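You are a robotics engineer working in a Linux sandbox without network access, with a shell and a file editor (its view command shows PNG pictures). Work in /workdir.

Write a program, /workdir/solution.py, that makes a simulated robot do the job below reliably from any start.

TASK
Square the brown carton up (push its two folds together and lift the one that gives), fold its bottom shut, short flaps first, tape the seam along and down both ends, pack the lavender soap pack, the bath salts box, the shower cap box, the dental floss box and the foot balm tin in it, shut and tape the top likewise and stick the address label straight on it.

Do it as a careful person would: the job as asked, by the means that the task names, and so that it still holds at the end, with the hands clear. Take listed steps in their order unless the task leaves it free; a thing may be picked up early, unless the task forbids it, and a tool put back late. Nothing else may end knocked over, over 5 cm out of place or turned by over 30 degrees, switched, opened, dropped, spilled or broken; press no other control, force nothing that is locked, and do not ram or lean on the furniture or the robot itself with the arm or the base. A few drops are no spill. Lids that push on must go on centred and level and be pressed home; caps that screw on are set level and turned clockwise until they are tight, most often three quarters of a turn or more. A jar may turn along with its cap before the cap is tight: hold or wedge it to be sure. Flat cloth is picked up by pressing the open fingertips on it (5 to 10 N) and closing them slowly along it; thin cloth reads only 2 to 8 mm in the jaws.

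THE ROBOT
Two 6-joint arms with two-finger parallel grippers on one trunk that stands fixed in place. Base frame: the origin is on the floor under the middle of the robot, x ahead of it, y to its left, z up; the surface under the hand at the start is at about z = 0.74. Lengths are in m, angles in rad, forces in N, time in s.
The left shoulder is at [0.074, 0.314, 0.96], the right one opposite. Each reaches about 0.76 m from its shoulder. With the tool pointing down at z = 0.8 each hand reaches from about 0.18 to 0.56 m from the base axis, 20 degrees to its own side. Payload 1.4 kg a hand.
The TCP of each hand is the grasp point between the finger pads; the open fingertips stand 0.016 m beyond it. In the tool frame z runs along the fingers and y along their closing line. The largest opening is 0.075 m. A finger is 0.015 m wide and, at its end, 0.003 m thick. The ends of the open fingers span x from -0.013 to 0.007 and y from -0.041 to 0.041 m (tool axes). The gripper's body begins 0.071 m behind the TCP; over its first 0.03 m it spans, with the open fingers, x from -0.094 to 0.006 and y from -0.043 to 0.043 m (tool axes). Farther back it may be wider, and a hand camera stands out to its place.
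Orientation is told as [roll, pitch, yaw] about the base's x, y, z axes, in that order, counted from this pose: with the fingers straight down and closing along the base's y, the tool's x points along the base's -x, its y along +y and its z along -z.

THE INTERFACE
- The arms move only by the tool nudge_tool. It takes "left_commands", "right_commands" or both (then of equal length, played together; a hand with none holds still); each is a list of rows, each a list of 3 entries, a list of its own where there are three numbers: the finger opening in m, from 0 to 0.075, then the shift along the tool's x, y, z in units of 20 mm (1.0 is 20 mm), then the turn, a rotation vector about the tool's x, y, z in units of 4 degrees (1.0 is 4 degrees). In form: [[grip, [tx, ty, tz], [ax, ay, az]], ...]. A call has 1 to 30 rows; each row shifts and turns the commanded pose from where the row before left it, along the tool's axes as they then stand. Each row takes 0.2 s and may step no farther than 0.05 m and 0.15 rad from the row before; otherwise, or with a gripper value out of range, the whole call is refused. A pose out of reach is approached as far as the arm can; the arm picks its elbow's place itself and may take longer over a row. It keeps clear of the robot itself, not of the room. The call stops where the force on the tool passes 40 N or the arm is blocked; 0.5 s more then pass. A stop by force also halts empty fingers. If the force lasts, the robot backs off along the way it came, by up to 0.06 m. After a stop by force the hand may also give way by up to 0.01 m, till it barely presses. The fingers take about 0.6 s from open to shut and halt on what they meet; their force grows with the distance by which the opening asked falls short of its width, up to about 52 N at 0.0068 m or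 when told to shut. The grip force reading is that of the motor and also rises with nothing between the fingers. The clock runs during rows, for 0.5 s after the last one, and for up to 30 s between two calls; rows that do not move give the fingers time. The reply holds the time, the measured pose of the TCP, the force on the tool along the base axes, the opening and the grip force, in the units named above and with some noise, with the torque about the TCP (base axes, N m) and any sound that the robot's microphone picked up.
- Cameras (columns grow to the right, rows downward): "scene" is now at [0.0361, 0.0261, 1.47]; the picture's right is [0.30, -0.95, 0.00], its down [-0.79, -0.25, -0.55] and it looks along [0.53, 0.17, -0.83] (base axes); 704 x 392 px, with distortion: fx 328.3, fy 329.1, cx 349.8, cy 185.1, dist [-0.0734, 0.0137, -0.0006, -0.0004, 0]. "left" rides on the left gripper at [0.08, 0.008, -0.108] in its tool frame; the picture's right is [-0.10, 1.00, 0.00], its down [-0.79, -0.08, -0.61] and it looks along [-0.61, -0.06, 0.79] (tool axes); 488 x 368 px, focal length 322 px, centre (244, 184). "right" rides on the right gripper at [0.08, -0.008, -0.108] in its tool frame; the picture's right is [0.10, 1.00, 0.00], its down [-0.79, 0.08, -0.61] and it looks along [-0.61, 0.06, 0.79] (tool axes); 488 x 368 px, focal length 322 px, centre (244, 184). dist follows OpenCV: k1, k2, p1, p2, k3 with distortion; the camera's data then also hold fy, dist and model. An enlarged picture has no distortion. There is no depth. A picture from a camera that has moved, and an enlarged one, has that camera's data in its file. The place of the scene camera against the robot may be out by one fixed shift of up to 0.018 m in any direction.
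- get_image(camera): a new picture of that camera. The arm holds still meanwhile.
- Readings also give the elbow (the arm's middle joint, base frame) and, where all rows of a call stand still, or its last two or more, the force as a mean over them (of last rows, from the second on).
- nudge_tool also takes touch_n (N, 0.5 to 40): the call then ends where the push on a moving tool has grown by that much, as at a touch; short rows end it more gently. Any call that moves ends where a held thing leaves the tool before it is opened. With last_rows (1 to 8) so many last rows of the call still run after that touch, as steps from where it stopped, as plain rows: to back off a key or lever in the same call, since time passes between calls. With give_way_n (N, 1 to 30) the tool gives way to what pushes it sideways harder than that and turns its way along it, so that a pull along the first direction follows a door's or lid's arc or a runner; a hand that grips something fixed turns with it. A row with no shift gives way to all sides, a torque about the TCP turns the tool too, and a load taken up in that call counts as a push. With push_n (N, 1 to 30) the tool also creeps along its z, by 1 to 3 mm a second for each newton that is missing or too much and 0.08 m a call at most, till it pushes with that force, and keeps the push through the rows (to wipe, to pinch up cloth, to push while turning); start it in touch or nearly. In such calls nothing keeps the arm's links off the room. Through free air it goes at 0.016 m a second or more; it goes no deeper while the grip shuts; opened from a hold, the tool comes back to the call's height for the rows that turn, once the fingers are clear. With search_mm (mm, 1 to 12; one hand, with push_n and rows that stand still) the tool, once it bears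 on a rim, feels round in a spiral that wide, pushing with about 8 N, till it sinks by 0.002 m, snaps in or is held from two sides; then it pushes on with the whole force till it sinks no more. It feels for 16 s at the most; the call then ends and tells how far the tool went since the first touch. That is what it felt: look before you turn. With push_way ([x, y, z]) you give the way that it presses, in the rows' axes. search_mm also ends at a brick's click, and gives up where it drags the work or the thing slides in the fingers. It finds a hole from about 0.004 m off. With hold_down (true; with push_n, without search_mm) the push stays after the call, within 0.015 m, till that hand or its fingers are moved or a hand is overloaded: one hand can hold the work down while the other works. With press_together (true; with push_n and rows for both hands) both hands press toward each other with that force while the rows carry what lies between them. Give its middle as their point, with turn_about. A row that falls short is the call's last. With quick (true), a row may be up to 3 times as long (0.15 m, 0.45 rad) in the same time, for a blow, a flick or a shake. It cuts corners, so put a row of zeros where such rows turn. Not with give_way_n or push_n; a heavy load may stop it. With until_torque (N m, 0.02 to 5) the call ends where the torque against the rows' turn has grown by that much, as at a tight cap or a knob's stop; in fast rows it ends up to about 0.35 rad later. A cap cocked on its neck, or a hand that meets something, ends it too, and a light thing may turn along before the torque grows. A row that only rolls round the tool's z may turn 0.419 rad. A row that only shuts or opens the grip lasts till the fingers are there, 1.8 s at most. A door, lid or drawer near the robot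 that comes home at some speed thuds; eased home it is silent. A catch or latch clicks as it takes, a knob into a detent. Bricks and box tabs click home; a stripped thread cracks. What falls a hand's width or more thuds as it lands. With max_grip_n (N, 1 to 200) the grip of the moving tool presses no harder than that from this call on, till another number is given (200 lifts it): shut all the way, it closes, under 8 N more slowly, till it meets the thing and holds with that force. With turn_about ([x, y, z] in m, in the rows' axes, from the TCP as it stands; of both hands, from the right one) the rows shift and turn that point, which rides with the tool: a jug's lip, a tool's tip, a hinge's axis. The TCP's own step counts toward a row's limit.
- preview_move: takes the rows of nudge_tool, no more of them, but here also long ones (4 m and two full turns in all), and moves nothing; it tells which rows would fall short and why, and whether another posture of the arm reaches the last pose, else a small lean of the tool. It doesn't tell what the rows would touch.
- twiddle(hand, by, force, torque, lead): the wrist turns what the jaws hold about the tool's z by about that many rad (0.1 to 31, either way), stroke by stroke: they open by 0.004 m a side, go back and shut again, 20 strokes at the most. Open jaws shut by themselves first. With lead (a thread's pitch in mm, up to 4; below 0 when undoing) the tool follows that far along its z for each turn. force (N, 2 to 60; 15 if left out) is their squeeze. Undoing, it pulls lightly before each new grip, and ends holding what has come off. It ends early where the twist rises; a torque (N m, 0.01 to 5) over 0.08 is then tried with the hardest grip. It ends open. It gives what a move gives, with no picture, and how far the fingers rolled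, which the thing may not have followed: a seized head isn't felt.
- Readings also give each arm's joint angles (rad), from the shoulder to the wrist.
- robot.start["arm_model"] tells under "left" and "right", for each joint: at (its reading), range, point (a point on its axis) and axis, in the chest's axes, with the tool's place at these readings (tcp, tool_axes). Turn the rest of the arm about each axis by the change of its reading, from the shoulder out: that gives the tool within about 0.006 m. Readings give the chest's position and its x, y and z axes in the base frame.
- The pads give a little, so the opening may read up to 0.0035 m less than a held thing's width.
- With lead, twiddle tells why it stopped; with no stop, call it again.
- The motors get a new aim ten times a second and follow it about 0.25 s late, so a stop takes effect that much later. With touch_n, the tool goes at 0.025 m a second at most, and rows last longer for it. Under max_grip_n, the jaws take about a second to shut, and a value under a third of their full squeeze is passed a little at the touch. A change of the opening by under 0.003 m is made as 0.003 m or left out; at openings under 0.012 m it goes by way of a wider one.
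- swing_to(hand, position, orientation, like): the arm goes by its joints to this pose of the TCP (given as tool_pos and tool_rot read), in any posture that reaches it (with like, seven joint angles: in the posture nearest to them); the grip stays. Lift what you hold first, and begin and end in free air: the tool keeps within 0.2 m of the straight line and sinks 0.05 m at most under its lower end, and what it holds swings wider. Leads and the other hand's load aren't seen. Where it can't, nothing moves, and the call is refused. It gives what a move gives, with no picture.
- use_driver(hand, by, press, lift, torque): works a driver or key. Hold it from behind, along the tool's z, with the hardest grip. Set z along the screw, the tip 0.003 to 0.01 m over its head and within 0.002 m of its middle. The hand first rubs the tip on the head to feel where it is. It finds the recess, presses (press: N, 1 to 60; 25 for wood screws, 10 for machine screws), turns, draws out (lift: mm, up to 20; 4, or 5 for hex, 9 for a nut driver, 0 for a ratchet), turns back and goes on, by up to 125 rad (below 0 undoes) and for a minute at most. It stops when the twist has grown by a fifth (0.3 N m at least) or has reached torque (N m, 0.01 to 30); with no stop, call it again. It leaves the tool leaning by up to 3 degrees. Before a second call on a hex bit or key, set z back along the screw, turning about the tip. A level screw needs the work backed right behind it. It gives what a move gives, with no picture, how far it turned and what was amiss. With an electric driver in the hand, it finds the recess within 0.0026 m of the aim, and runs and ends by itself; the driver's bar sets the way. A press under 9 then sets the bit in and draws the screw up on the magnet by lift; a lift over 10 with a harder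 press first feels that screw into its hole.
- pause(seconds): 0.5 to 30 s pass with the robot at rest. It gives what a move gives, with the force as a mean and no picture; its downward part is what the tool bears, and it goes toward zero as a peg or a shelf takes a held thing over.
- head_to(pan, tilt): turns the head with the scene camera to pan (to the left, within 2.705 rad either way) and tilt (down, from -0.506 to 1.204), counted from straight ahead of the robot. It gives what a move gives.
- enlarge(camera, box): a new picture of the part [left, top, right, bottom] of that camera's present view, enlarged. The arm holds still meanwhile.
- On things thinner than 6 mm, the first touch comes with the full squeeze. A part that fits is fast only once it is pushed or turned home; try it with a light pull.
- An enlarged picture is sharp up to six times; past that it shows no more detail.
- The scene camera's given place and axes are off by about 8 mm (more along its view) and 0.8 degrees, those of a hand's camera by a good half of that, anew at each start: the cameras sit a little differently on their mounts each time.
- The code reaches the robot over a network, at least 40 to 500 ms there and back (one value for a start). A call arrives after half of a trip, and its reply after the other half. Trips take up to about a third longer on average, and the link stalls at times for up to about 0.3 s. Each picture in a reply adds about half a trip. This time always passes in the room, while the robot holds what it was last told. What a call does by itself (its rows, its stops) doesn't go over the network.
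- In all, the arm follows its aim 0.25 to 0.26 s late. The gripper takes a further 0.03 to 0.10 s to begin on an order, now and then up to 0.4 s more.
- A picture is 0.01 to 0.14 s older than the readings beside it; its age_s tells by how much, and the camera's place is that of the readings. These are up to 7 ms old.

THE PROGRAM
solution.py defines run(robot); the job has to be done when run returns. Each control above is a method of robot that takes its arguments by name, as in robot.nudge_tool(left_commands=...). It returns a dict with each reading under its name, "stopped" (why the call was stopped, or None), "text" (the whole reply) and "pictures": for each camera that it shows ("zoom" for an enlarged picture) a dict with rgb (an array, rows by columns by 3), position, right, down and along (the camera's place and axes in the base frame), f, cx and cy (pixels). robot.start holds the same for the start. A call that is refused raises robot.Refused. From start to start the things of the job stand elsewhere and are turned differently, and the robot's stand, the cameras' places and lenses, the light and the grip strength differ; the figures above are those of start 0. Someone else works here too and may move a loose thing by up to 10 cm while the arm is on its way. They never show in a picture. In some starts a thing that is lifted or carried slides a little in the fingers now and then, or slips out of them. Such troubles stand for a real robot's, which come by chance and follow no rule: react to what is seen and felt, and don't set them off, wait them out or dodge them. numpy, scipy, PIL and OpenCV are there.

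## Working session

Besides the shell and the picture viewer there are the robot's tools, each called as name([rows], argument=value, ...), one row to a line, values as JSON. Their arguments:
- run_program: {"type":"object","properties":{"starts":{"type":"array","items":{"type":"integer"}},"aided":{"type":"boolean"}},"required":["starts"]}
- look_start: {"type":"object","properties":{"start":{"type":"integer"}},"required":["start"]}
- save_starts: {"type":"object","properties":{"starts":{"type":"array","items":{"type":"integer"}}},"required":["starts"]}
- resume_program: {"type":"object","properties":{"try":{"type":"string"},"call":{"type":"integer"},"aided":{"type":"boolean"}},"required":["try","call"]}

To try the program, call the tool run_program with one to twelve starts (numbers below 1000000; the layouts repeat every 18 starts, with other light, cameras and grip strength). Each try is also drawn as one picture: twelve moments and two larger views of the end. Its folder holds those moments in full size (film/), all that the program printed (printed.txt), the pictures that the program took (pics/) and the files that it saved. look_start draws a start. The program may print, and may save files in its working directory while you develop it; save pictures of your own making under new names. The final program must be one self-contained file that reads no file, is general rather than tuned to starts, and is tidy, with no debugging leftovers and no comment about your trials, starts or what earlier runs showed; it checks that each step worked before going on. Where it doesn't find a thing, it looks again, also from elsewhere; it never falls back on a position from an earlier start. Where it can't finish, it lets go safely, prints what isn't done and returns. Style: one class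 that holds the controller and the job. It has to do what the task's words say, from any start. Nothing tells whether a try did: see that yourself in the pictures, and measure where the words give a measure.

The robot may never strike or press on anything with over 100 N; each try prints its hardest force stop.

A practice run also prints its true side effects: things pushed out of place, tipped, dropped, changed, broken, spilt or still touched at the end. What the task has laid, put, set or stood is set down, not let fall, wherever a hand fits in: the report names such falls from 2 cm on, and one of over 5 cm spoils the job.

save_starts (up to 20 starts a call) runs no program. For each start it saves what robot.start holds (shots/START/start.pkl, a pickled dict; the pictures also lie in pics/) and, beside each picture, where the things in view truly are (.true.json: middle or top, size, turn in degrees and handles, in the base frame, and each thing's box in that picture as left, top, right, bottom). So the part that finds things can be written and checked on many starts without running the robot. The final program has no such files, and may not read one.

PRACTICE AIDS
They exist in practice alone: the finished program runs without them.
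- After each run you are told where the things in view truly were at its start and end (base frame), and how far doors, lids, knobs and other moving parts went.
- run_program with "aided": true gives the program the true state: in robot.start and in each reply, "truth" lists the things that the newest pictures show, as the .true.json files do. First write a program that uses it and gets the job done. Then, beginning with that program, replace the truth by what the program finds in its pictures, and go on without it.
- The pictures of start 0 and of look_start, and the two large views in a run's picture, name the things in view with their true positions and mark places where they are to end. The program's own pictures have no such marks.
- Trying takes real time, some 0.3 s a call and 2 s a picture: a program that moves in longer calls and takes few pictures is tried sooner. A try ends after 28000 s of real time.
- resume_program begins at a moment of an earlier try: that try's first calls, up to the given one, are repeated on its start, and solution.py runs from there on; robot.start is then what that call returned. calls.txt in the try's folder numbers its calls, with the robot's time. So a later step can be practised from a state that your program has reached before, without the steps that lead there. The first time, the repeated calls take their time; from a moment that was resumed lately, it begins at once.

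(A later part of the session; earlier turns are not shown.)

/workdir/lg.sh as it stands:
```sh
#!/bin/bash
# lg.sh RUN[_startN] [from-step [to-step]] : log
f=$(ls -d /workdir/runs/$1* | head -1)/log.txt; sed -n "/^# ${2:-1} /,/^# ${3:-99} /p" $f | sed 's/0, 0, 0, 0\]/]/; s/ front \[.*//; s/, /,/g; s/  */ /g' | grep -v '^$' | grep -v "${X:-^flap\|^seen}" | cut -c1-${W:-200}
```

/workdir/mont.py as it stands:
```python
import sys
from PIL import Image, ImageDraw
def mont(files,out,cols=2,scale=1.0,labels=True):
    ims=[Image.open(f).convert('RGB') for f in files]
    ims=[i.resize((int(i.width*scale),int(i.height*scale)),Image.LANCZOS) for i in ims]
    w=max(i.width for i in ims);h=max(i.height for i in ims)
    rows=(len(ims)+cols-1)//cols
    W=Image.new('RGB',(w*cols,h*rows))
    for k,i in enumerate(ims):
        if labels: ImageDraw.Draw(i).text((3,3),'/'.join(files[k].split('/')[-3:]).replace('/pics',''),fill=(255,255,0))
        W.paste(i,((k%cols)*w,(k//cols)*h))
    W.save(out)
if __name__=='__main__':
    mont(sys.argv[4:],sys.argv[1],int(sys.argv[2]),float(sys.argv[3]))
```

```bash
cd /workdir && cat src/c_finding.py
```

```text
    # ---------------------------------------------------------------- finding things

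    def fit_room(self, picture):
        """The workplace's frame that fits the lines in a picture best, and how well (1 is perfect)."""
        logs = np.log(cv2.GaussianBlur(picture['rgb'], (0, 0), 1.2) + 4)
        signs = np.dstack([logs.mean(2) / 0.5, (logs[..., 0] - logs[..., 2]) / 0.1])
        signs[picture['clear'] < 1] = np.nan
        grid = np.arange(-1.2, 1.2, 0.005)
        plan = sample(signs, project(picture, vec(grid[:, None], grid, TABLE)), np.nan)
        points, outward, kinds = np.hstack([np.broadcast_arrays(np.linspace(a, b, count), 1j * (a - b) / abs(a - b), kind)
                                            for a, b, count, kind in TABLE_LINES])

        def beside(x, y, yaw, gap):
            cells = (x + 1j * y + np.exp(1j * yaw * DEG) * (points + gap * outward)) / 0.005 + 240.5 + 240.5j
            return plan[(*(np.clip(part, 0, 479).astype(int) for part in (cells.real, cells.imag)), kinds.real.astype(int))]

        def rating(*frame, gaps=(0.006, 0.016)):
            steps = [beside(*frame, gap) - beside(*frame, -gap) for gap in gaps]
            return np.nan_to_num(np.clip(steps, -1, 1)).mean((0, -1))

        frames = vec(*np.meshgrid(np.arange(0.2, 0.8, 0.02), np.arange(-0.5, 0.5, 0.02), np.arange(-60, 61, 4)))
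        rates = np.array([rating(*part.reshape(-1, 3).T[..., None], gaps=[0.02]) for part in frames])
        likely, leeway = frames.reshape(-1, 3)[np.argsort(-rates.ravel())[:4]], vec(0.03, 0.03, 5)
        frame, rate = max((self.search(rating, np.c_[one - leeway, one + leeway]) for one in likely), key=lambda fit: fit[1])
        return flat_pose(*frame), rate / max(np.isfinite(beside(*frame, 0.016) - beside(*frame, -0.016)).mean(), 0.65)

    def on_table(self, points):
        """How far points lie within the table's open edges."""
        x, y, _ = np.moveaxis(apply(inv(self.table), points), -1, 0)
        return np.minimum(x - TABLE_FRONT, TABLE_LEFT - y)

    def locate(self, name, picture, shape=None):
        """The pose of a thing on the table, or None. Goods that have been gripped may have fallen onto another face."""
        if name not in GOODS:
            misfit, T = self.match(name, picture, LOOKS[name][3] if shape is None else shape)
        else:
            sizes = [self.sizes[name]] + [GOODS[name][k] for k in ([0, 1, 2], [0, 2, 1], [1, 2, 0]) if name in self.homes]
            fits = [self.match(name, picture, hull_of(name, size)) for size in sizes]
            best = np.argmin([misfit * (1.4 if k else 1) for k, (misfit, _) in enumerate(fits)])
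            misfit, T = fits[best]
            if misfit < 0.06:
                self.sizes[name] = sizes[best]
            if best: print('?face', name, r1(sizes[best]), r1([f[0] for f in fits]))
        self.misfit = misfit
        return T if misfit < 0.06 else None

    def match(self, name, picture, shape):
        """The misfit and the pose with which a shape (points of its hull) best covers a patch of a thing's colour."""
        hue, spread, levels, _ = LOOKS[name]
        hues, saturation, light = colours(picture['rgb'])
        rows, columns = np.indices(light.shape)
        ground, spots = (on_level(picture, vec(columns, rows), TABLE + z) for z in (0, shape[:, 2].max()))
        inside = (np.maximum(self.on_table(ground), self.on_table(spots)) > -0.04) & (picture['clear'] > 0)
        inside &= block_distance(self.room['furniture'][0], spots) > -0.06
        inside &= apply(inv(self.table), spots)[..., 0] < TABLE_BACK + 0.06
        if name == 'label':
            strength = np.exp(light - np.median(light[inside & (saturation < 0.25)])) * (saturation < 0.3)
        else:
            strength = saturation * (np.abs(wrap(hues - hue)) < spread) * ((saturation < 0.78) | (name != 'carton'))
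        area, fits = cv2.contourArea(cv2.convexHull(shape[:, :2].astype(np.float32))), []
        link = int(picture['f'] * (0.06 if name == 'gun' else 0.006) / (picture['pose'][2, 3] - TABLE)) + 1
        for level in levels:
            mask = cv2.morphologyEx((inside & (strength > level)).astype(np.uint8), cv2.MORPH_OPEN, np.ones((3, 3)))
            count, groups, stats, _ = cv2.connectedComponentsWithStats(cv2.dilate(mask, np.ones((link, link))))
            for group in 1 + np.argsort(-stats[1:, cv2.CC_STAT_AREA])[:8]:
                pixels = cv2.convexHull(cv2.findNonZero(mask * (groups == group)))[:, 0]
                covered = cv2.contourArea(spots[pixels[:, 1], pixels[:, 0], :2].astype(np.float32))
                if 0.3 < covered / area < 3.5:
                    T, misfit, plain = fit_hull(picture, pixels.astype(float), shape)
                    fits.append((misfit / np.sqrt(area) + 0.03 * (1 - plain), T))
        misfit, T = min(fits, key=lambda fit: fit[0], default=(1, None))
        return misfit, T if T is None else self.right_way_round(name, picture, light, T)

    def right_way_round(self, name, picture, light, T):
        """Turns a pose round where the dark mark lies at the other end: the carton's slots, the label's feeder."""
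        if name == 'carton':
            marks = vec(np.linspace(-0.047, -0.023, 25)[:, None], np.r_[-0.115:-0.06:0.005, 0.06:0.115:0.005], 0.008)
        elif name == 'label':
            marks = vec(np.linspace(-0.046, -0.034, 7)[:, None], np.linspace(-0.025, 0.025, 40), FEEDER_TOP)
        else:
            return T

        def mark(T):
            pixels = project(picture, apply(T, marks))
            values = np.where(sample(picture['clear'], pixels) > 0.99, sample(light, pixels), np.nan)
            if name == 'label':
                return np.nan_to_num(np.abs(np.diff(values))).mean()
            return np.nan_to_num(values[:-10] + values[10:] - 2 * values[5:-5]).mean(1).max()

        return max(T, T @ spun(Z, 180), key=mark)

    def put(self, name, T):
        self.things[name] = T
        if name == 'carton':
            self.carton = lying(*T[:2, 3], yaw_of(T))
        else:
            self.room[name] = placed(T, SHAPES.get(name) or [box_of(self.sizes[name])])

    def views(self, name):
        """Pictures in which to look for a thing: where it was, then all over the table, then from the hands."""
        spots = apply(self.table, vec(-0.08, vec(-0.2, 0.2, -0.6), 0))
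        if name in self.things:
            yield self.scene_picture(place(self.things[name]), 0.24 if name in ('carton', 'gun') else 0.15)
            spots = np.vstack([place(self.things[name]), spots])
        self.park(*HANDS)
        for spot in spots:
            yield self.scene_picture(spot, 0.28)
        for spot in spots:
            hand = 'left' if spot[1] > 0 else 'right'
            for q in self.viewpoints(hand, spot, 2):
                self.travel(hand, forward(hand, q))
                yield self.hand_picture(hand)
            self.park(hand)

    def find(self, name):
        """The pose of a thing on the table, from new pictures."""
        for picture in self.views(name):
            T = self.locate(name, picture)
            if T is not None:
                self.put(name, T)
                self.dfound(name, picture)
                return T
        raise Trouble(f'the {name} is nowhere to be seen')

    def still_there(self, name, hand):
        """Takes a close look from the hand that is about to take a thing, and tells whether it lies as expected."""
        part, offset = ('handle', moved(-0.088, HANDLE_Y, 0)) if name == 'gun' else (name, np.eye(4))
        before, size, picture = self.things[name] @ offset, self.sizes.get(name, Y), self.hand_picture(hand)
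        T = self.locate(part, picture)
        if T is not None and self.sizes.get(name, Y) is size:
            turn = wrap(yaw_of(T) - yaw_of(before), 1 if size[0] == size[1] else 90 if 0 < size[0] - size[1] < 0.006 else 180)
            if np.linalg.norm(place(T) - place(before)) < 0.03 and abs(turn) < 12:
                self.put(name, flat_pose(*T[:2, 3], yaw_of(before) + turn) @ inv(offset))
                self.dfound(name, picture)
                return True
        print('?still', name, T is not None and r1(place(T) - place(before)), self.misfit)
        self.park(hand)
        self.find(name)
        return False

    def find_room(self):
        table, rate = self.fit_room(self.scene_picture())
        print('!room', r1(table[:2, 3]), r1([yaw_of(table), rate * 100], 1))
        if rate > 0.55:
            self.table, self.room['furniture'] = table, placed(table, FURNITURE)
        return rate > 0.55

    def look_round(self):
        """Finds the workplace, calibrates arms and cameras, and finds all the things of the job."""
        self.park(*HANDS)
        for pan in (self.state['head pan, tilt'][0], 0, -0.8, 0.8):
            self.turn_head(pan)
            if self.find_room():
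                break
        else:
            raise Trouble('the table is nowhere to be seen')
        x, y, _ = apply(self.table, (-0.08, -0.19, 0))
        self.turn_head(np.arctan2(y, x))
        self.room['unknown'] = [block((TABLE_FRONT, -1, 0), (1, TABLE_LEFT, 0.08), self.table)]
        for _ in range(3):
            self.find('carton')
            if self.calibrate():
                break
        else:
            raise Trouble('the cameras do not agree on where the carton is')
        self.find_room()
        pictures = [self.scene_picture(apply(self.table, (x, y, 0)), 0.27) for x, y in ((-0.15, 0.17), (0, -0.5))]
        for name in THINGS:
            T = self.locate(name, pictures[name not in GOODS])
            if T is not None:
                self.put(name, T)
            self.find(name) if T is None else self.dfound(name, pictures[name not in GOODS])
        del self.room['unknown']
```

```bash
cd /workdir && sed -n 480,530p src/a_head.py; cat src/h_label.py; W=170 X='^seen\|^\[ \|^!ripple\|^!survey' ./lg.sh 117_start62 2>/dev/null | awk '/^# 6/,0' | head -40
```

```text
def goods_grasp(size, along, tilt):
    return moved(along * (size[0] - 0.05), 0, min(size[2] - 0.014, 0.024)) @ leaning(0, tilt) @ moved(0.002, 0, 0)


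def turned_grasp(size, turn, along, tilt, step=180):
    """A grasp on one of the goods, turned about it in steps, or freely if it is round."""
    return spun(Z, turn if size[0] == size[1] else step * np.round(turn / step)) @ goods_grasp(size, along, tilt)


def way_in(carton, size, spot, shares, spin, lean, pitch, start_x, start_y, start_lean, flip):
    """The poses of one of the goods on its way from above the flaps (share 1) to its place (share 0)."""
    turn = spun(Z, spin) @ spun(X, lean + start_lean * shares) @ spun(Y, pitch) @ spun(Z, 180 * (flip > 0))
    lift = (np.abs(turn[..., 2, :2]) * size[:2] / 2).sum(-1) + 0.185 * shares
    return floor_of(carton) @ moved(spot + start_x * shares, ROW + start_y * shares, lift) @ turn


# Address label: x along it, away from the end that sticks out of the feeder; how deep the fingers take that end.
LABEL, LABEL_DEPTH, FEEDER_TOP = vec(0.114, 0.076), 0.014, 0.075
FEEDER = [block((-0.034, -0.06, 0), (0.085, 0.06, FEEDER_TOP)), block((-0.057, -0.038, 0.07), (0, 0.038, FEEDER_TOP))]
# The hand's azimuth and side, the label's pitch as it is taken and as it is laid, and its turn on the carton.
LABELLING_RANGES = [(-80, 80), (-1, 1), (3, 30), (15, 50), (-1, 1)]


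def label_place(carton, turn, azimuth):
    """Where the label goes: along the seam and mostly on the flap on the hand's side."""
    return seam_of(carton) @ spun(Z, 180 * (turn > 0)) @ moved(0, -0.028 * np.sign(azimuth), 0)


def label_grip(azimuth, side, pitch, back=0.0, height=0.0):
    """The tool at the label's free end, in the label's frame, with that end bent up by a pitch."""
    sine = np.sin(azimuth * DEG)
    tip = moved(-0.01 * np.abs(sine), -0.022 * sine, 0) @ leaning(azimuth, 90, 90 * np.sign(side)) @ moved(0.003, 0, 0)
    return moved(LABEL_DEPTH - LABEL[0] / 2 - back, 0, height) @ spun(Y, pitch) @ tip


# The workplace, in a frame at the column's corner on the table: x into the niche, y along the column's face.
TABLE_FRONT, TABLE_LEFT, TABLE_RIGHT, TABLE_BACK = -0.325, 0.41, -0.81, 0.22
FURNITURE = [block((0, 0, -0.1), (0.7, TABLE_LEFT, 1.5)), block((-0.06, 0.28, 0.3), (0, 0.46, 1.5)),
             block((-1.5, -1.5, -1), (1, TABLE_RIGHT, 1.5)), block((TABLE_BACK, -1, 0), (0.7, 0, 0.35))]
# Its lines at table height (x + iy), with the table to their left: beyond them it is brighter (0) or warmer (1).
TABLE_LINES = [(0.01j, 0.4j, 16, 0), (0.3, 0.01, 12, 0), (TABLE_LEFT * 1j - 0.01, TABLE_LEFT * 1j - 0.31, 8, 1),
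               (TABLE_FRONT + 0.4j, TABLE_FRONT - 0.8j, 16, 1), (TABLE_RIGHT * 1j - 0.3, TABLE_RIGHT * 1j + 0.4, 8, 1)]


def ring(x, y, z, radius, count=24):
    angles = np.arange(count) * 2 * np.pi / count
    return vec(x + radius * np.cos(angles), y + radius * np.sin(angles), z)


def box_points(size):

    # ---------------------------------------------------------------- the address label

    def labelling_rate(self, carton, azimuth, side, picking, laying, turn):
        box = [block((-0.114, -0.079, -0.1), (0.114, 0.079, 0), seam_of(carton))]
        grip = raised(self.things['label'], FEEDER_TOP) @ label_grip(azimuth, side, picking, 0, 0.0002 * picking)
        way = label_place(carton, turn, azimuth) @ label_grip(azimuth, side, laying, vec(-0.03, 0), vec(0.11, 0.01))
        options = dict(opening=0.026, other=False, more=box)
        room = np.min([self.rate('right', grip @ moved(0, 0, vec(0, -0.02, -0.045)), ('label',), **options),
                       self.rate('right', grip, **options) + 0.004,
                       self.rate('right', joined(way, way[:, 1:] @ moved(0, 0, -0.044)), opening=0.008, other=False, more=box)], 0)
        return np.minimum(room, 0.012) - (2e-5 * np.abs(azimuth) + 1e-4 * (picking + laying - 30))[:, 0]

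    def stick_label(self):
        """Peels the label off its feeder by the free end, lays it on the carton from the far end on, and presses it."""
        self.find('label')
        azimuth, side, picking, laying, turn = self.arrange(self.labelling_rate, LABELLING_RANGES, 0.004)
        self.travel('right', forward('right', self.viewpoints('right', place(self.things['label']) + FEEDER_TOP * Z, 1)[0]))
        if not self.still_there('label', 'right'):
            raise Trouble('the label feeder has been moved')
        label, spot = raised(self.things['label'], FEEDER_TOP), label_place(self.carton, turn, azimuth)
        grip = label @ label_grip(azimuth, side, picking, 0, 0.0002 * picking)
        self.travel('right', grip @ moved(0, 0, -0.045), 0.026)
        self.follow('right', grip @ moved(0, 0, np.linspace(-0.04, 0, 6)))
        for _ in range(3):
            self.grip('right', 0, max_grip_n=200)
            self.rep('shut', .09, C=label)
            if self.state['right_grip_width'] < 0.001:
                break
            self.grip('right', 0.026)
            self.move('right', pose(-0.005 * label[:3, 0]) @ self.aimed('right'))
        else:
            raise Trouble('the fingers catch the feeder')
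        self.follow('right', label @ label_grip(azimuth, side, picking, vec(0.003, 0.008, 0.015, 0.02, 0.025, 0.03),
                                                vec(0.006, 0.015, 0.03, 0.05, 0.08, 0.12)))
        self.travel('right', spot @ label_grip(azimuth, side, laying, -0.03, 0.11))
        self.rep('over', .12, C=spot)
        for height in (0.085, 0.065, 0.045, 0.025, 0.011):
            back = np.sqrt(0.097 ** 2 - min(height, 0.08) ** 2) - 0.099
            self.move('right', spot @ label_grip(azimuth, side, laying, back, height), 0.004)
        self.move('right', self.aimed('right'), opening=0.008)
        self.move('right', self.aimed('right') @ moved(0, 0, -0.044), 0.003)
        self.move('right', raised(self.aimed('right'), 0.04))
        self.park('right')
        self.things['label on carton'] = self.labelled()

    def labelled(self):
        """The label's frame on the carton, by the white patch there."""
        seam = seam_of(self.carton)
        picture = self.scene_picture(place(seam), 0.16)
        points = vec(np.arange(-0.11, 0.11, 0.001)[:, None], np.arange(-0.075, 0.075, 0.001), 0)
        _, saturation, light = (sample(part, project(picture, apply(seam, points))) for part in colours(picture['rgb']))
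        white = ((saturation < 0.25) & (light > np.median(light))).astype(np.uint8)
        white = cv2.morphologyEx(white, cv2.MORPH_OPEN, np.ones((3, 3))) > 0
        if white.sum() < 2500:
            raise Trouble('the label is not on the carton')
        (x, y), (length, width), turn = cv2.minAreaRect(points[white][:, :2].astype(np.float32))
        turn = wrap(turn + 90 * (length < width), 180)
        print('!labelled', r1([x, y, length, width]), round(turn), self.truth('address label'))
        return seam @ moved(x, y, 0) @ spun(Z, turn)

    def press_label(self):
        """Presses the label on with both fingertips, dab by dab from its middle outward."""
        label = self.things['label on carton']

        def dab(along, tilt, turn):
            return label @ moved(along, 0, 0.001) @ spun(Z, 180 * (turn > 0)) @ leaning(0, tilt)

        def best(hand):
            def rating(tilt, turn):
                poses = raised(dab(vec(-0.05, 0.05, -0.05, 0.05), tilt, turn), vec(0, 0, 0.03, 0.03))
                return np.minimum(self.rate(hand, poses, push=-10 * Z, opening=0.04), 0.015) - 1e-4 * np.abs(tilt[:, 0])

            return *self.search(rating, [(-35, 35), (-1, 1)]), hand

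        choice, rate, hand = max(map(best, HANDS), key=lambda option: option[1])
        print('!dab', hand, r1(choice, 1), r1([rate]))
        self.travel(hand, raised(dab(0, *choice), 0.03), 0.04)
        for along in sorted(np.linspace(-0.05, 0.05, 9), key=abs):
            self.follow(hand, raised(dab(along, *choice), vec(0.014, 0.004, 0, 0, 0, 0, 0.014)),
                        push=np.outer(vec(0, 0, 0.5, 1, 1, 0, 0), -10 * Z))
        self.move(hand, raised(dab(along, *choice), 0.03))
        self.park(hand)
        if abs(wrap(yaw_of(self.labelled()) - yaw_of(self.carton), 180)) > 8:
            raise Trouble('the label is not straight')
# 6 taping the bottom t=487 cpu=35
!here [92.743 86.361 0.05 90. 26.265 22.418 -0.079 20. -0.082 19.843 44.362 87.894] [-75]
!there [ 0.477 -0.119 146.904 86.789 79.954 0.05 69.755 34.366 29.66 -0.077 43.334 -0.082 -53.756 54.775 135.587] [10]
!drag 1 [8] left 2 [-0.08 -1. 63. ] [477,-119,147] [0]
!glance left [0,-4,0] [-2,0,0,0] [14,83]
flap l[83,43,84]F[0,0,0]w2.5 r[-320,179,137]F[0,0,2]w23.6 BBF=44.8 C[496,-87,866]y92t90 FBF=47.1 RBF=93.3 
!here [ 92.061 87.298 -0.009 88.779 35.334 33.64 -0.08 30.926 0.039 -43.535 53.656 63.938] [13]
!canturn [6]
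found gun r [449,-598,-130] [-11,-13,0] 29
!glance left [1,-3,-3] [-2,0,-1,0] [14,97]
shut l[89,2,50]F[1,0,17]w35.2 r[-237,372,-43]F[0,0,0]w21.7 C[520,-49,866]y146t90 RBF=93.2 
!open [(15057,8),(3611,0)]
? step 6 the tape gun has shifted in the fingers tape:2358 line_up:2271
MOVED brown carton [9,-2,0,-1,1] grip:801 release:2128 let_go:2671
MOVED brown carton [-15,9,0,2,0] let_go:2674
~ [-1,0,-1,3,1,0]!survey [467,-113,866] [148,87] [53,95,52,91,] [96]
found gun s [496,-528,-131] [-7,-8,1] 15
!here [ 91.414 81.571 0.035 83.311 34.347 32.878 -0.074 28.492 -0.065 -62.973 49.388 138.377] [14]
!canturn [-21]
!here [ 92.248 85.376 0.038 83.647 28.072 34.336 -0.063 28.74 -0.062 -61.06 49.816 124.177] [-6]
!there [ 0.441 -0.16 138.435 102.102 81.229 0. 80.557 33.726 37.599 -0.059 44.429 -0.042 -60.147 50.769 132.836] [11]
!drag 1 [1] left 2 [-0.08 -1. 63. ] [441,-160,138] [0]
!glance left [2,-2,1] [-2,0,0,0] [13,95]
flap l[83,39,82]F[1,0,1]w2.5 r[27,377,137]F[1,0,3]w0.0 BBF=52.9 C[510,-44,867]y148t90 FBF=53.2 RBF=93.2 
MOVED brown carton [4,0,-1,-1,0] grip:801 leave_flap:1865 drag:1924
!here [100.771 74.531 0.047 85.072 30.323 36.137 -0.078 43.024 -0.037 -50.92 52.915 86.503] [12]
!canturn [-21]
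!here [ 91.115 93.17 0.05 88.186 34.29 35.804 -0.065 30.449 -0.037 -52.854 52.011 86.447] [-7]
!there [ 0.49 -0.067 136.62 98.729 74.093 0.044 75.094 26.702 27.747 -0.075 33.781 -0.076 -47.854 52.12 165.291] [8]
!drag 1 [3] left 2 [-0.08 -1. 63. ] [490,-67,137] [0]
!glance left [1,-2,1] [-2,0,1,0] [12,81]
flap l[83,40,81]F[-1,1,0]w2.5 r[-43,335,137]F[1,0,2]w0.0 BBF=51.1 C[506,-90,866]y136t90 FBF=53.2 RBF=93.1 
MOVED brown carton [4,4,-1,-1,2] grip:801 leave_flap:1865 drag:1924
!here [ 91.388 85.242 0.05 88.728 25.186 32.038 -0.044 32.517 -0.071 -44.443 49.69 170.139] [9]
!canturn [-21]
!here [ 93.713 93.57 0.049 85.192 23.706 32.335 -0.045 28.853 -0.072 -44.412 51.775 169.57 ] [-11]
!there [ 0.417 -0.191 146.381 91.59 80.989 -0.005 81.13 24.688 34.847 -0.068 44.005 -0.031 -60.123 55. 111.718] [7]
!drag 1 [4] left 2 [-0.08 -1. 63. ] [417,-191,146] [0]
!glance left [1,-4,3] [-1,0,0,0] [14,81]
flap l[83,40,83]F[0,0,1]w2.5 r[-83,429,137]F[1,1,2]w0.0 BBF=50.6 C[551,-1,867]y134t90 FBF=53.2 RBF=93.1 
```

```bash
cd /workdir && W=170 X='^seen\|^\[ \|^!ripple\|^!survey' ./lg.sh 117_start62 2>/dev/null | awk '/^# 6/,0' | sed -n 41,90p; grep -n '!offset' runs/117_start*/log.txt | cut -c1-120 | sed 's/.*start//' ; cat src/e_move.py
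```

```text
!here [ 91.2 91.481 0.048 85.844 36.931 37.92 -0.066 35.151 -0.041 -64.247 48.923 108.424] [10]
? step 6 the right hand cannot reach that far tape:2355 take:2104 travel:952
found gun s [496,-528,-132] 15
!here [ 92.562 87.446 0.043 86.402 33.028 36.662 -0.073 34.067 -0.054 -63.481 50.346 132.044] [13]
!canturn [5]
? step 6 the right hand cannot reach that far tape:2355 take:2104 travel:952
!here [ 91.907 93.324 0.049 86.509 34.433 37.271 -0.065 34.939 -0.062 -69.457 47.356 146.883] [13]
!canturn [6]
? step 6 the right hand cannot reach that far tape:2355 take:2104 travel:952
13/log.txt:134:[ 149 -1 2 t 4 1 5 T 145 -8 -2 a -1 1 g 0 1 ]!offset [-2, 1, 0] [17, 94]
14/log.txt:159:[ 149 -2 -2 t 4 1 3 T 143 -2 3 a 0 1 g 0 0 ]!offset [1, 0, -4] [14, 93]
14/log.txt:450:[ 149 -3 -1 t 4 1 5 T 149 -5 3 a 1 1 g 0 0 ]!offset [-2, -4, -4] [19, 84]
37/log.txt:178:[ 150 -2 4 t 3 2 6 T 142 -5 9 a -1 1 g -1 0 ]!offset [-5, 3, 3] [14, 82]
37/log.txt:431:[ 150 -1 0 t 4 1 3 T 148 -3 2 a -1 1 g -1 0 ]!offset [-2, 3, 4] [18, 94]
41/log.txt:160:[ 149 -2 -2 t 3 1 3 T 135 4 1 a -1 1 g -1 -1 ]!offset [5, 0, -4] [23, 83]
41/log.txt:161:[ 151 -10 -2 t 3 2 4 T 138 -2 0 a -1 1 g 0 -2 ]!offset [-3, 0, -3] [23, 93]
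41/log.txt:435:[ 151 -1 -2 t 4 1 4 T 143 8 0 a -1 0 g 0 -1 ]!offset [6, 0, -2] [21, 93]
41/log.txt:436:[ 150 -10 -6 t 3 2 5 T 143 -1 -5 a -1 1 g 0 -1 ]!offset [-1, -1, -1] [21, 93]
46/log.txt:141:[ 152 -1 0 t 5 2 3 T 142 -4 5 a 0 1 g 0 1 ]!offset [-3, -2, -3] [18, 90]
46/log.txt:865:[ 150 -2 -2 t 6 2 3 T 145 -160 3 a 0 1 g -1 1 ]!offset [44, -3, -3] [22, 1]
57/log.txt:122:[ 150 -1 3 t 3 2 7 T 139 2 3 a 0 1 g 0 -1 ]!offset [2, -3, -3] [23, 57]
57/log.txt:407:[ 149 -2 -1 t 4 2 7 T 141 -2 3 a -1 2 g -1 -1 ]!offset [-1, -2, -3] [23, 66]
58/log.txt:135:[ 150 -2 2 t 4 1 7 T 141 -1 3 a -1 1 g 0 -1 ]!offset [-3, -2, -4] [19, 88]
58/log.txt:407:[ 148 -2 -5 t 3 1 2 T 141 -1 -6 a -1 1 g -1 -1 ]!offset [-1, -3, -4] [19, 94]
62/log.txt:140:[ 151 0 3 t 4 2 7 T 139 10 5 a 0 -1 g 2 -2 ]!offset [12, 0, -1] [19, 77]
65/log.txt:172:[ 147 -2 -2 t 1 1 1 T 143 -10 -4 a 0 1 g -1 0 ]!offset [-4, 2, 2] [16, 94]
65/log.txt:454:[ 145 -5 -5 t 2 1 2 T 143 -13 -5 a 1 2 g -1 0 ]!offset [-9, -2, -3] [21, 91]
66/log.txt:135:~ [1, 0, 3, -1, 1, 1][ 147 -2 0 t 3 0 3 T 138 -5 5 a -2 1 g -1 0 ]!offset [-3, -1, -2] [18,
66/log.txt:406:[ 149 -3 -3 t 5 2 4 T 144 -3 1 a -1 1 g 0 0 ]!offset [-3, -1, -3] [22, 75]

    # ---------------------------------------------------------------- moving the carton between both hands

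    def is_shut(self):
        return self.flaps[UPPER, ::2].min() > 75

    def hull(self):
        """The block that holds the carton, in the carton's frame."""
        corners = corners_of(carton_panels(self.shear, self.flaps))
        return block(corners.min(0), corners.max(0))

    def standing_room(self, cartons, more=()):
        """The room that the standing carton and its upper flaps have at some poses."""
        middle, half = block((-0.114, -0.079, -0.126), (0.114, 0.079, 0.05))
        flaps = corners_of(placed(cartons, carton_panels(self.shear, self.flaps)[4:8]))
        return np.minimum(self.berth(cartons @ middle, half, more), self.free_space(flaps) - 0.01)

    def best_place(self, rating, ranges, enough, period):
        """The x, y and yaw at which the carton stands best for a step, as near as can be to where it is."""
        near, now = self.carton, yaw_of(self.carton)

        def anywhere(x, y, yaw, *choice):
            carton = flat_pose(x, y, yaw, near[2, 3])
            away = np.hypot(x - near[0, 3], y - near[1, 3]) + 0.002 * np.abs(yaw - now)
            room = self.standing_room(carton, placed(self.homes['gun'], GUN_BLOCKS))
            return np.minimum(rating(carton, *choice), room) - 0.005 * away[:, 0]

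        spot, rate = self.search(anywhere, [(0.28, 0.52), (-0.28, 0.15), (now - period / 2, now + period / 2)] + ranges, enough)
        print('!there', np.round(spot, 3), r1([rate]))
        return spot[:3], rate

    def arrange(self, rating, ranges, enough, period=180):
        """The best numbers for a step, as rating(carton, *numbers) judges. Where need be, the carton is moved first."""
        for attempt in range(5):
            choice, rate = self.search(lambda *choice: rating(self.carton, *choice), ranges, enough)
            print('!here', np.round(choice, 3), r1([rate]))
            if rate >= (-0.006 if self.is_shut() and not self.packed else enough):
                return choice
            spot, better = self.best_place(rating, ranges, enough, period)
            if rate >= max(better - 0.001 - 0.002 * attempt, enough - 0.012):
                return choice
            if self.is_shut():
                self.slide(spot, period, 2 * HINGE[0] + CARD, (0.095, 0.055))
                self.look_over()
            else:
                self.drag(*spot, period)
        raise Trouble('there is no place on the table where the arms can work on the carton')

    def flap_hold(self, wall, along, side, skew):
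        return flap_frame(self.shear, wall, self.flaps[UPPER, wall]) @ flap_grip(along, GRIP_DEPTH, side, skew)

    def glance(self, hand):
        """Lines a hand up with the carton by a picture of its own. The correction lasts till the hand travels on."""
        picture, spread = self.hand_picture(hand), np.r_[POSTURE_ERRORS, np.where(self.flaps[UPPER] < 75, 2, 0.01)]

        def flaps(x):
            return self.flaps + [x[6:], [0] * 4]

        def camera(picture, x):
            return self.camera_of(picture, {hand: self.errors[hand] + np.r_[x[:6], np.zeros(6)]})

        first = np.r_[self.rough_errors([picture], POSTURE_ERRORS), np.zeros(4)]
        x, (share,) = self.fit_outline([picture], lambda x: placed(self.carton, carton_panels(self.shear, flaps(x))),
                                       np.zeros(10), spread, (14, 10, 6, 4, 3), camera, first)
        print('!glance', hand, r1((apply(forward(hand, self.aim[hand] + x[:6]), Z * .04) - apply(self.aimed(hand), Z * .04)) @ self.aimed(hand)[:3, :3]), r1(x[6:], 1), r1([np.linalg.norm(x / spread) / 10, share], 100))
        if share < 0.4:
            self.confirm()
            return
        self.flaps = flaps(x)
        self.read_flaps({**picture, 'pose': camera(picture, x)}, 12)
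        self.trim(hand, self.trims[hand] + x[:6])

    def flap_opening(self):
        """How wide the fingers open to take a long flap. Two that are bent in leave little room between them."""
        return 0.04 if self.flaps[UPPER, ::2].sum() < 70 else 0.024

    def flap_room(self, wall, along, side, skew):
        """How far the open hand stays from the carton on its way to a grip on a flap."""
        balls = hand_balls(self.flap_opening())
        centres = apply(self.flap_hold(wall, along, side, skew) @ off_flap(skew, vec(0, 0.017, 0.034, 0.05)), balls[:, :3])
        return np.min([(block_distance(panel, centres) - balls[:, 3]).min((-1, -2))
                       for panel in carton_panels(self.shear, self.flaps)[:8]], 0)

    def take_flap(self, hand, hold, skew=0):
        """Grips a flap at a hold that is given in the carton's frame."""
        self.travel(hand, self.carton @ hold @ off_flap(skew), self.flap_opening())
        self.glance(hand)
        self.follow(hand, self.carton @ hold @ off_flap(skew, vec(0.047, 0.043, 0.037, 0.029, 0.019, 0.008, 0)))
        self.grip(hand, 0, max_grip_n=200)
        self.check_flap(hand)

    def has_flap(self, hand):
        self.rep('flap',0)
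        return 0.001 < self.state[hand + '_grip_width'] < 0.008

    def check_flap(self, hand):
        if not self.has_flap(hand):
            raise Trouble('the flap is not between the fingers')

    def leave_flap(self, hand, skew=0, distance=0.048):
        self.grip(hand, 0.024)
        self.move(hand, self.aimed(hand) @ off_flap(skew, distance), 0.012)

    def dragging_rates(self, cartons, most):
        """The room that each of the grips for dragging has on a way of the carton, where it is known to have that at most."""
        panels, rates = carton_panels(self.shear, self.flaps)[:8], np.where(most > -0.006, 0.0, -1)
        for (hand, wall), row in zip(DRAGGERS, rates):
            poses, some = cartons @ self.flap_hold(wall, *DRAG_GRIPS.T[..., None]), row == 0
            row[some] = np.minimum(inverse(hand, poses[some])[1].min(-1), 0)
            if (some := row == 0).any():
                others = placed(cartons, panels[4:4 + wall] + panels[5 + wall:])
                row[some] = np.minimum(self.rate(hand, poses[some], (), opening=0.004, other=False, more=others),
                                       self.rate(hand, poses[some, -1:] @ off_flap(DRAG_GRIPS[some, 2:]), (), opening=0.036, other=False))
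        return np.minimum(np.minimum(rates, 0.008) - 0.003 * np.abs(DRAG_GRIPS[:, 0]), most)

    def plan_dragging(self, x, y, yaw, period):
        """The first leg and its grip, on the shortest way over some random stops to near a place and turn."""
        height = self.carton[2, 3]
        goals = vec(x, y, yaw + period * np.arange(60)) + np.linspace(0, (0.03, 0.04, 12), 60) * self.random.normal(size=(60, 3))
        stops = np.vstack([goals, self.random.uniform((0.3, -0.28, 0), (0.54, 0.15, 360), (900, 3))])
        stops = stops[self.standing_room(flat_pose(*stops.T[..., None], height)) > -0.004][:260]
        stops = np.vstack([(*self.carton[:2, 3], yaw_of(self.carton)), stops])
        most = np.array([self.flap_room(wall, *DRAG_GRIPS.T[..., None]) + 0.002 for _, wall in DRAGGERS])
        rates = np.array([self.dragging_rates(flat_pose(*stop, height)[None], most) for stop in stops], np.float32)
        rooms = np.array([np.minimum(one, rates).max((1, 2)) for one in rates])
        legs, grips = wrap(stops - stops[:, None]), {}
        misses = np.hypot(*(stops[:, :2] - (x, y)).T) + 0.002 * np.abs(wrap(stops[:, 2] - yaw, period))

        def way(a, b, count):
            return flat_pose(*(stops[a] + np.linspace(0, legs[a, b], count)).T, height)

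        for _ in range(400):
            costs = 1 + np.linalg.norm(legs * (2, 2, 0.002), axis=2) + 300 * np.maximum(0.006 - rooms, 0)
            totals, before = dijkstra(costs, indices=0, return_predecessors=True)
            path = [1 + (totals + 40 * misses)[1:].argmin()]
            while path[0]:
                path.insert(0, before[path[0]])
            unchecked = [leg for leg in zip(path, path[1:]) if leg not in grips]
            if not unchecked:
                break
            for a, b in unchecked:
                cartons = way(a, b, 8)[1:]
                grips[a, b] = self.dragging_rates(cartons, np.minimum(rates[a], rates[b]))
                rooms[a, b] = min(grips[a, b].max(), self.standing_room(cartons) + 0.008)
        self.demand(rooms[0, path[1]], 'move the carton')
        dragger, grip = divmod(grips[0, path[1]].argmax(), len(DRAG_GRIPS))
        print('!drag', _, r1(rooms[path[:-1], path[1:]]), *DRAGGERS[dragger], np.round(DRAG_GRIPS[grip], 2), *[r1(stops[k] * (1, 1, .001)) for k in path[1:]], r1([misses[path[-1]]]))
        return way(0, path[1], max(14, int(abs(legs[0, path[1], 2]) / 5))), *DRAGGERS[dragger], DRAG_GRIPS[grip]

    def drag(self, *goal):
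        """Takes the carton by a long flap and slides it toward a place and turn."""
        cartons, hand, wall, grip = self.plan_dragging(*goal)
        hold = self.flap_hold(wall, *grip)
        self.park(OTHER[hand])
        self.take_flap(hand, hold, grip[2])
        cartons = pose(np.linspace(place(self.carton - cartons[0]), 0, len(cartons))) @ cartons
        self.follow(hand, raised(cartons, 0.005) @ hold, push=0.5 * self.weight * Z)
        self.carton = cartons[-1]
        self.move(hand, raised(self.carton, -0.001) @ hold)
        self.leave_flap(hand, grip[2])
        self.look_over()

    def berth(self, T, half, more=()):
        """The room that a block has on its way (..., poses, 4, 4), less a margin: to the things and the table's edge."""
        points = rim_of(T, half)
        small = corners_of([part for name in THINGS for part in self.room.get(name, ())] + list(more))
        gap = np.minimum(self.free_space(points), block_distance((T, half), small).min((-1, -2)))
        return np.minimum(gap - 0.012, self.on_table(points).min((-1, -2)) + 0.01)

    def tipped(self, start, way, counts, end_x, end_y, turn):
        """The carton's poses through a quarter turn about its short axis, close over the table."""
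        (middle, half), x, y = self.hull(), start[..., 0, 3], start[..., 1, 3]
        keys = [(x, y, 0, 0, 0)] * 2 + [((x + end_x) / 2, (y + end_y) / 2, turn / 2, 45, 0.012), (end_x, end_y, turn, 90, 0)]
        x, y, yaw, roll, lift = glide(keys, counts)
        carton = flat_pose(x, y, yaw) @ pose(R=start[..., :3, :3]) @ spun(Y, way * roll)
        return raised(carton, TABLE + lift - corners_of([(carton @ middle, half)])[..., 2].min(-1))

    def tipping_rate(self, hand, hold, cartons, skew=0, other=False):
        """The room for a hand that tips the carton. Where given, the other hand's joints count at the start."""
        (middle, half), poses = self.hull(), cartons @ hold
        ends = poses[:, ::4] @ off_flap(skew)
        rooms = [self.rate(hand, poses, (), opening=0.004, other=False, more=placed(cartons, carton_panels(90.0)[:4])),
                 self.rate(hand, ends, (), opening=0.036, other=False),
                 self.berth(cartons[:, 1:] @ middle, half) - 0.005]
        if other is not False:
            rooms.append(self.rate(hand, joined(poses[:, :1], poses[:, :1], ends[:, :1]), (), opening=0.036, other=other))
        return np.min(rooms, 0)

    def upright_rate(self, hand, wall, start, way, mate, along, side, skew, *end):
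        """How well a hand takes the carton, which stands on its end, over from its mate's pose and tips it upright."""
        cartons, mates = self.tipped(start, way, (1, 2, 2), *end), mate @ moved(0, 0, vec(0, -0.06, 0))
        room = self.tipping_rate(hand, self.flap_hold(wall, along, side, skew), cartons, skew, inverse(OTHER[hand], mates)[0])
        room = np.minimum(room, self.flap_room(wall, along, side, skew) + 0.004)
        return np.minimum(room, 0.012) + 0.1 * self.packing_rate(cartons[:, -1:])

    def tip_over(self, hand, hold, way, end):
        """Turns the carton, which a hand holds by a flap, through a quarter turn and sets it down."""
        cartons = self.tipped(self.carton, way, (1, 9, 9), *end)
        self.stands = [cartons[-1], self.carton]
        self.load[hand] = np.r_[self.weight * 0.7 * Z, place(inv(hold))]
        self.follow(hand, raised(cartons, 0.003) @ hold)
        self.load[hand], self.carton = None, cartons[-1]
        self.move(hand, raised(self.carton, -0.001) @ hold, 0.002)
        self.check_flap(hand)

    def press_on(self, hand, hold):
        self.move(hand, hold, 0.008)
        self.follow(hand, [hold] * 3, push=np.outer(vec(0.3, 0.7, 1), -HOLD_DOWN * Z))

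    def ease_off(self, hand):
        """Ends a push and draws the fingers off along their own length, so that the card does not come along."""
        hold = self.aimed(hand)
        self.follow(hand, [hold, hold] + list(hold @ moved(0, 0, vec(-0.005, -0.011, -0.018))) + [lifted(hold)])

    def hold_down(self, hand, mates, push):
        """Presses a hand on the taped top, clear of the other hand's poses and ready to bear that hand's push."""
        top = self.carton @ spun(X, 180) @ moved(0, 0, HINGE[0] + CARD / 2)
        mate, near = inverse(OTHER[hand], mates)[0], apply(inv(top), place(mates[-1]))
        mate[1] += bend_for(OTHER[hand], mate[1], push)

        def rating(x, y, azimuth, tilt, spin):
            hold = pressing(top, x, y, azimuth, tilt, spin)
            room = self.rate(hand, joined(hold, hold, lifted(hold)), push=-HOLD_DOWN * Z - push, opening=HOLD_OPENING,
                             other=mate, more=self.panels()[:4])
            return np.minimum(room, 0.015) - (5e-5 * tilt + 0.02 * np.abs(x - near[0] / 2) + 0.1 * np.abs(y - 0.7 * near[1]))[:, 0]

        choice, rate = self.search(rating, [(-0.08, 0.08), (-0.055, 0.055), (-180, 180), (0, 55), (-180, 180)], 0.005)
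        print('!hold', np.round(choice, 2), r1([rate]))
        self.demand(rate + 0.01, 'hold the carton down')
        self.travel(hand, lifted(pressing(top, *choice)), HOLD_OPENING)
        self.press_on(hand, pressing(top, *choice))

    def corner_rate(self, hand, carton, wall, end):
        """The room for a hand that comes to the end of a lower long flap. The carton's z points down."""
        poses = carton @ moved(end * (1 - wall) * vec(0, 0.045), 0, 0) @ corner_grip(wall, end, 0.03, 50)
        return self.rate(hand, poses, ('table',), other=False, more=[(PLATE[0], PLATE[1] + 0.006)])

    def plan_turning(self):
        """The hand, the wall, the corner and the numbers with which the carton is best stood on an end wall."""
        def best(hand, wall, end, next_wall):
            def rating(height, tilt, *choice):
                hold, way = corner_grip(wall, end, height, tilt), end * (1 - wall)
                cartons = self.tipped(self.carton, way, (1, 2, 2), *choice[:3])
                entry = self.carton @ moved(0.045 * way, 0, 0) @ hold
                return np.min([self.tipping_rate(hand, hold, cartons) + 0.004, self.rate(hand, entry, other=False, more=[(PLATE[0], PLATE[1] + 0.006)]),
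                               self.upright_rate(OTHER[hand], next_wall, cartons[:, -1:], way, cartons[:, -1:] @ hold,
                                                 *choice[3:])], 0)

            choice, rate = self.search(rating, [(0.022, 0.033), (46, 58)] + TIPPING_RANGES[3:] + TIPPING_RANGES, 0.004)
            return rate, hand, wall, end, choice

        options = [best(hand, wall, end, next_wall) for hand in HANDS for wall in (FRONT, BACK) for end in (-1, 1)
                   if self.corner_rate(hand, self.carton, wall, end) > -0.015
                   for next_wall in (FRONT, BACK)]
        return max(options, key=lambda option: option[0], default=[-1, 'left', 0, 0, 0])

    def stand_on_end(self):
        """One hand holds the carton down; the other reaches in at a lower long flap's end, tips it by that and keeps hold."""
        rate, hand, wall, end, choice = self.plan_turning()
        print('!end', r1([rate]), hand, wall, end, np.round(choice, 2))
        self.demand(rate, 'turn the carton over')
        hold, outward = corner_grip(wall, end, *choice[:2]), (self.carton @ wall_frame(90.0, wall))[:3, 0] * end
        gaps, mate = np.linspace(0.045, 0, 10), OTHER[hand]
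        entry, pushes = pose(np.outer(gaps, outward)), np.outer(np.clip(1 - gaps / 0.025, 0, 1), -(3.5 + self.failures % 3) * outward)
        self.travel(hand, entry[0] @ self.carton @ hold, 0.028)
        self.hold_down(mate, entry[[0, -1, -1]] @ self.carton @ hold, pushes[-1])
        self.glance(hand)
        self.play({hand: self.steps(hand, entry @ self.carton @ hold, push=pushes),
                   mate: self.steps(mate, [self.aimed(mate)] * len(gaps), push=-pushes - HOLD_DOWN * Z)})
        self.follow(hand, [self.aimed(hand)] * 2, 0, push=pushes[-1], max_grip_n=200)
        self.play({hand: self.steps(hand, [self.aimed(hand)]), mate: self.steps(mate, [self.aimed(mate)], push=-HOLD_DOWN * Z)})
        if not self.has_flap(hand):
            self.follow(hand, entry[::-1] @ self.aimed(hand), 0.012)
        self.ease_off(mate)
        self.park(mate)
        self.check_flap(hand)
        self.tip_over(hand, hold, end * (1 - wall), choice[2:5])
        return hand

    def stand_upright(self, holder):
        """Takes the carton, which stands on its end, over from the hand that may still hold it, and tips it upright."""
        way = np.sign(self.carton[2, 0])

        def best(hand, wall):
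            choice, rate = self.search(lambda *choice: self.upright_rate(hand, wall, self.carton, way, self.aimed(OTHER[hand]), *choice),
                                       TIPPING_RANGES, 0.004)
            return rate, hand, wall, choice

        for attempt in range(4):
            self.survey([self.scene_picture(place(self.carton), 0.24)], (0.012, 0.012, 0), (1, 1, 5), 0, [[3, 8] * 2, [0] * 4],
                        (30, 20, 12, 6, 3, 3))
            options = [best(hand, wall) for hand in HANDS if hand != holder for wall in (FRONT, BACK)]
            rate, hand, wall, choice = max(options, key=lambda option: option[0])
            print('!upright', r1([rate]), hand, wall, np.round(choice, 2))
            hold = self.flap_hold(wall, *choice[:3])
            with suppress(Trouble):
                self.take_flap(hand, hold, choice[2])
                break
            print('?handover')
            self.leave_flap(hand, choice[2])
            self.park(hand)
        if holder:
            self.leave_flap(holder, 0, 0.07)
            self.park(holder)
        self.check_flap(hand)
        self.tip_over(hand, hold, way, choice[3:])
        self.leave_flap(hand, choice[2])

    def change_ends(self):
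        self.carton, self.shear, self.flaps = self.carton @ spun(Y, 180), 90.0, np.array([[0.0] * 4, [90.0] * 4])

    def can_turn(self):
        """Tells whether the carton could be turned over from where it stands, once its bottom is shut."""
        present = self.carton, self.shear, self.flaps
        self.change_ends()
        rate = self.plan_turning()[0]
        print('!canturn', r1([rate]))
        self.carton, self.shear, self.flaps = present
        return rate > 0.001

    def turn_over(self):
        """Turns the carton onto its taped bottom in two quarter turns, from however it stands by now."""
        if self.is_shut():
            self.change_ends()
        for self.carton in self.stands:
            with suppress(Trouble):
                self.look_over(2, 0)
                break
        holder = self.stand_on_end() if self.carton[2, 2] < -0.5 else None
        if self.carton[2, 2] < 0.5:
            self.stand_upright(holder)
        self.carton = flat_pose(*self.carton[:2, 3], yaw_of(self.carton), TABLE + HINGE[0] + CARD / 2)
        self.look_over(5)
```

```bash
cd /workdir && ls runs/117_start53/pics | grep -v json | tail -32 | tr '\n' ' '; cat pl.py; cat /tmp/d17.py; cat dryall.sh
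```

```text
129_zoom.png 141_zoom.png 142_zoom.png 154_zoom.png 155_zoom.png 157_right.png 168_zoom.png 169_zoom.png 172_zoom.png 173_zoom.png 185_zoom.png 186_zoom.png 187_zoom.png 188_zoom.png 190_right.png 200_zoom.png 209_zoom.png 214_zoom.png 215_left.png 216_zoom.png 217_left.png 218_zoom.png 219_left.png 223_zoom.png 230_zoom.png 231_zoom.png 242_zoom.png 243_zoom.png 254_zoom.png 255_zoom.png 258_right.png 279_zoom.png import sys,glob,json
d=glob.glob('/workdir/runs/'+sys.argv[1]+'*')[0];a,b=map(float,sys.argv[2:4])
L=[l.split() for l in open(d+'/calls.txt')];L=[l for l in L if l[3] in('get_image','enlarge')]
F=[f for f in sorted(glob.glob(d+'/pics/*.png'),key=lambda f:int(f.split('/')[-1].split('_')[0])) if '/000_' not in f]
print(len(L),len(F),file=sys.stderr)
print(*[f'{f.split("/")[-1]}@{l[1]}' for l,f in zip(L,F) if a<=float(l[1])<=b])
import sys,runpy
src=open('/workdir/dry.py').read().split("args=[a for")[0]
exec(src)
def mk(i):
    d=Dry(i);p=Packer(d);p.look_round();return p
#!/bin/bash
cd /workdir; cp solution.py /tmp/sol.py; echo ${@:-0 1 2 3 4 5 7 8 9 10 11 12 13 14 15 16 17} | tr ' ' '\n' | SOL=/tmp/sol.py xargs -P2 -n1 python3 dry.py -q > /tmp/dryall.txt 2>&1; sort -n -s /tmp/dryall.txt | cut -c1-330
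```

```bash
cd /workdir && P=runs/117_start53/pics; python3 mont.py v/a.png 2 0.75 $P/200_zoom.png $P/209_zoom.png $P/214_zoom.png $P/215_left.png
```

```text
(no output)
```

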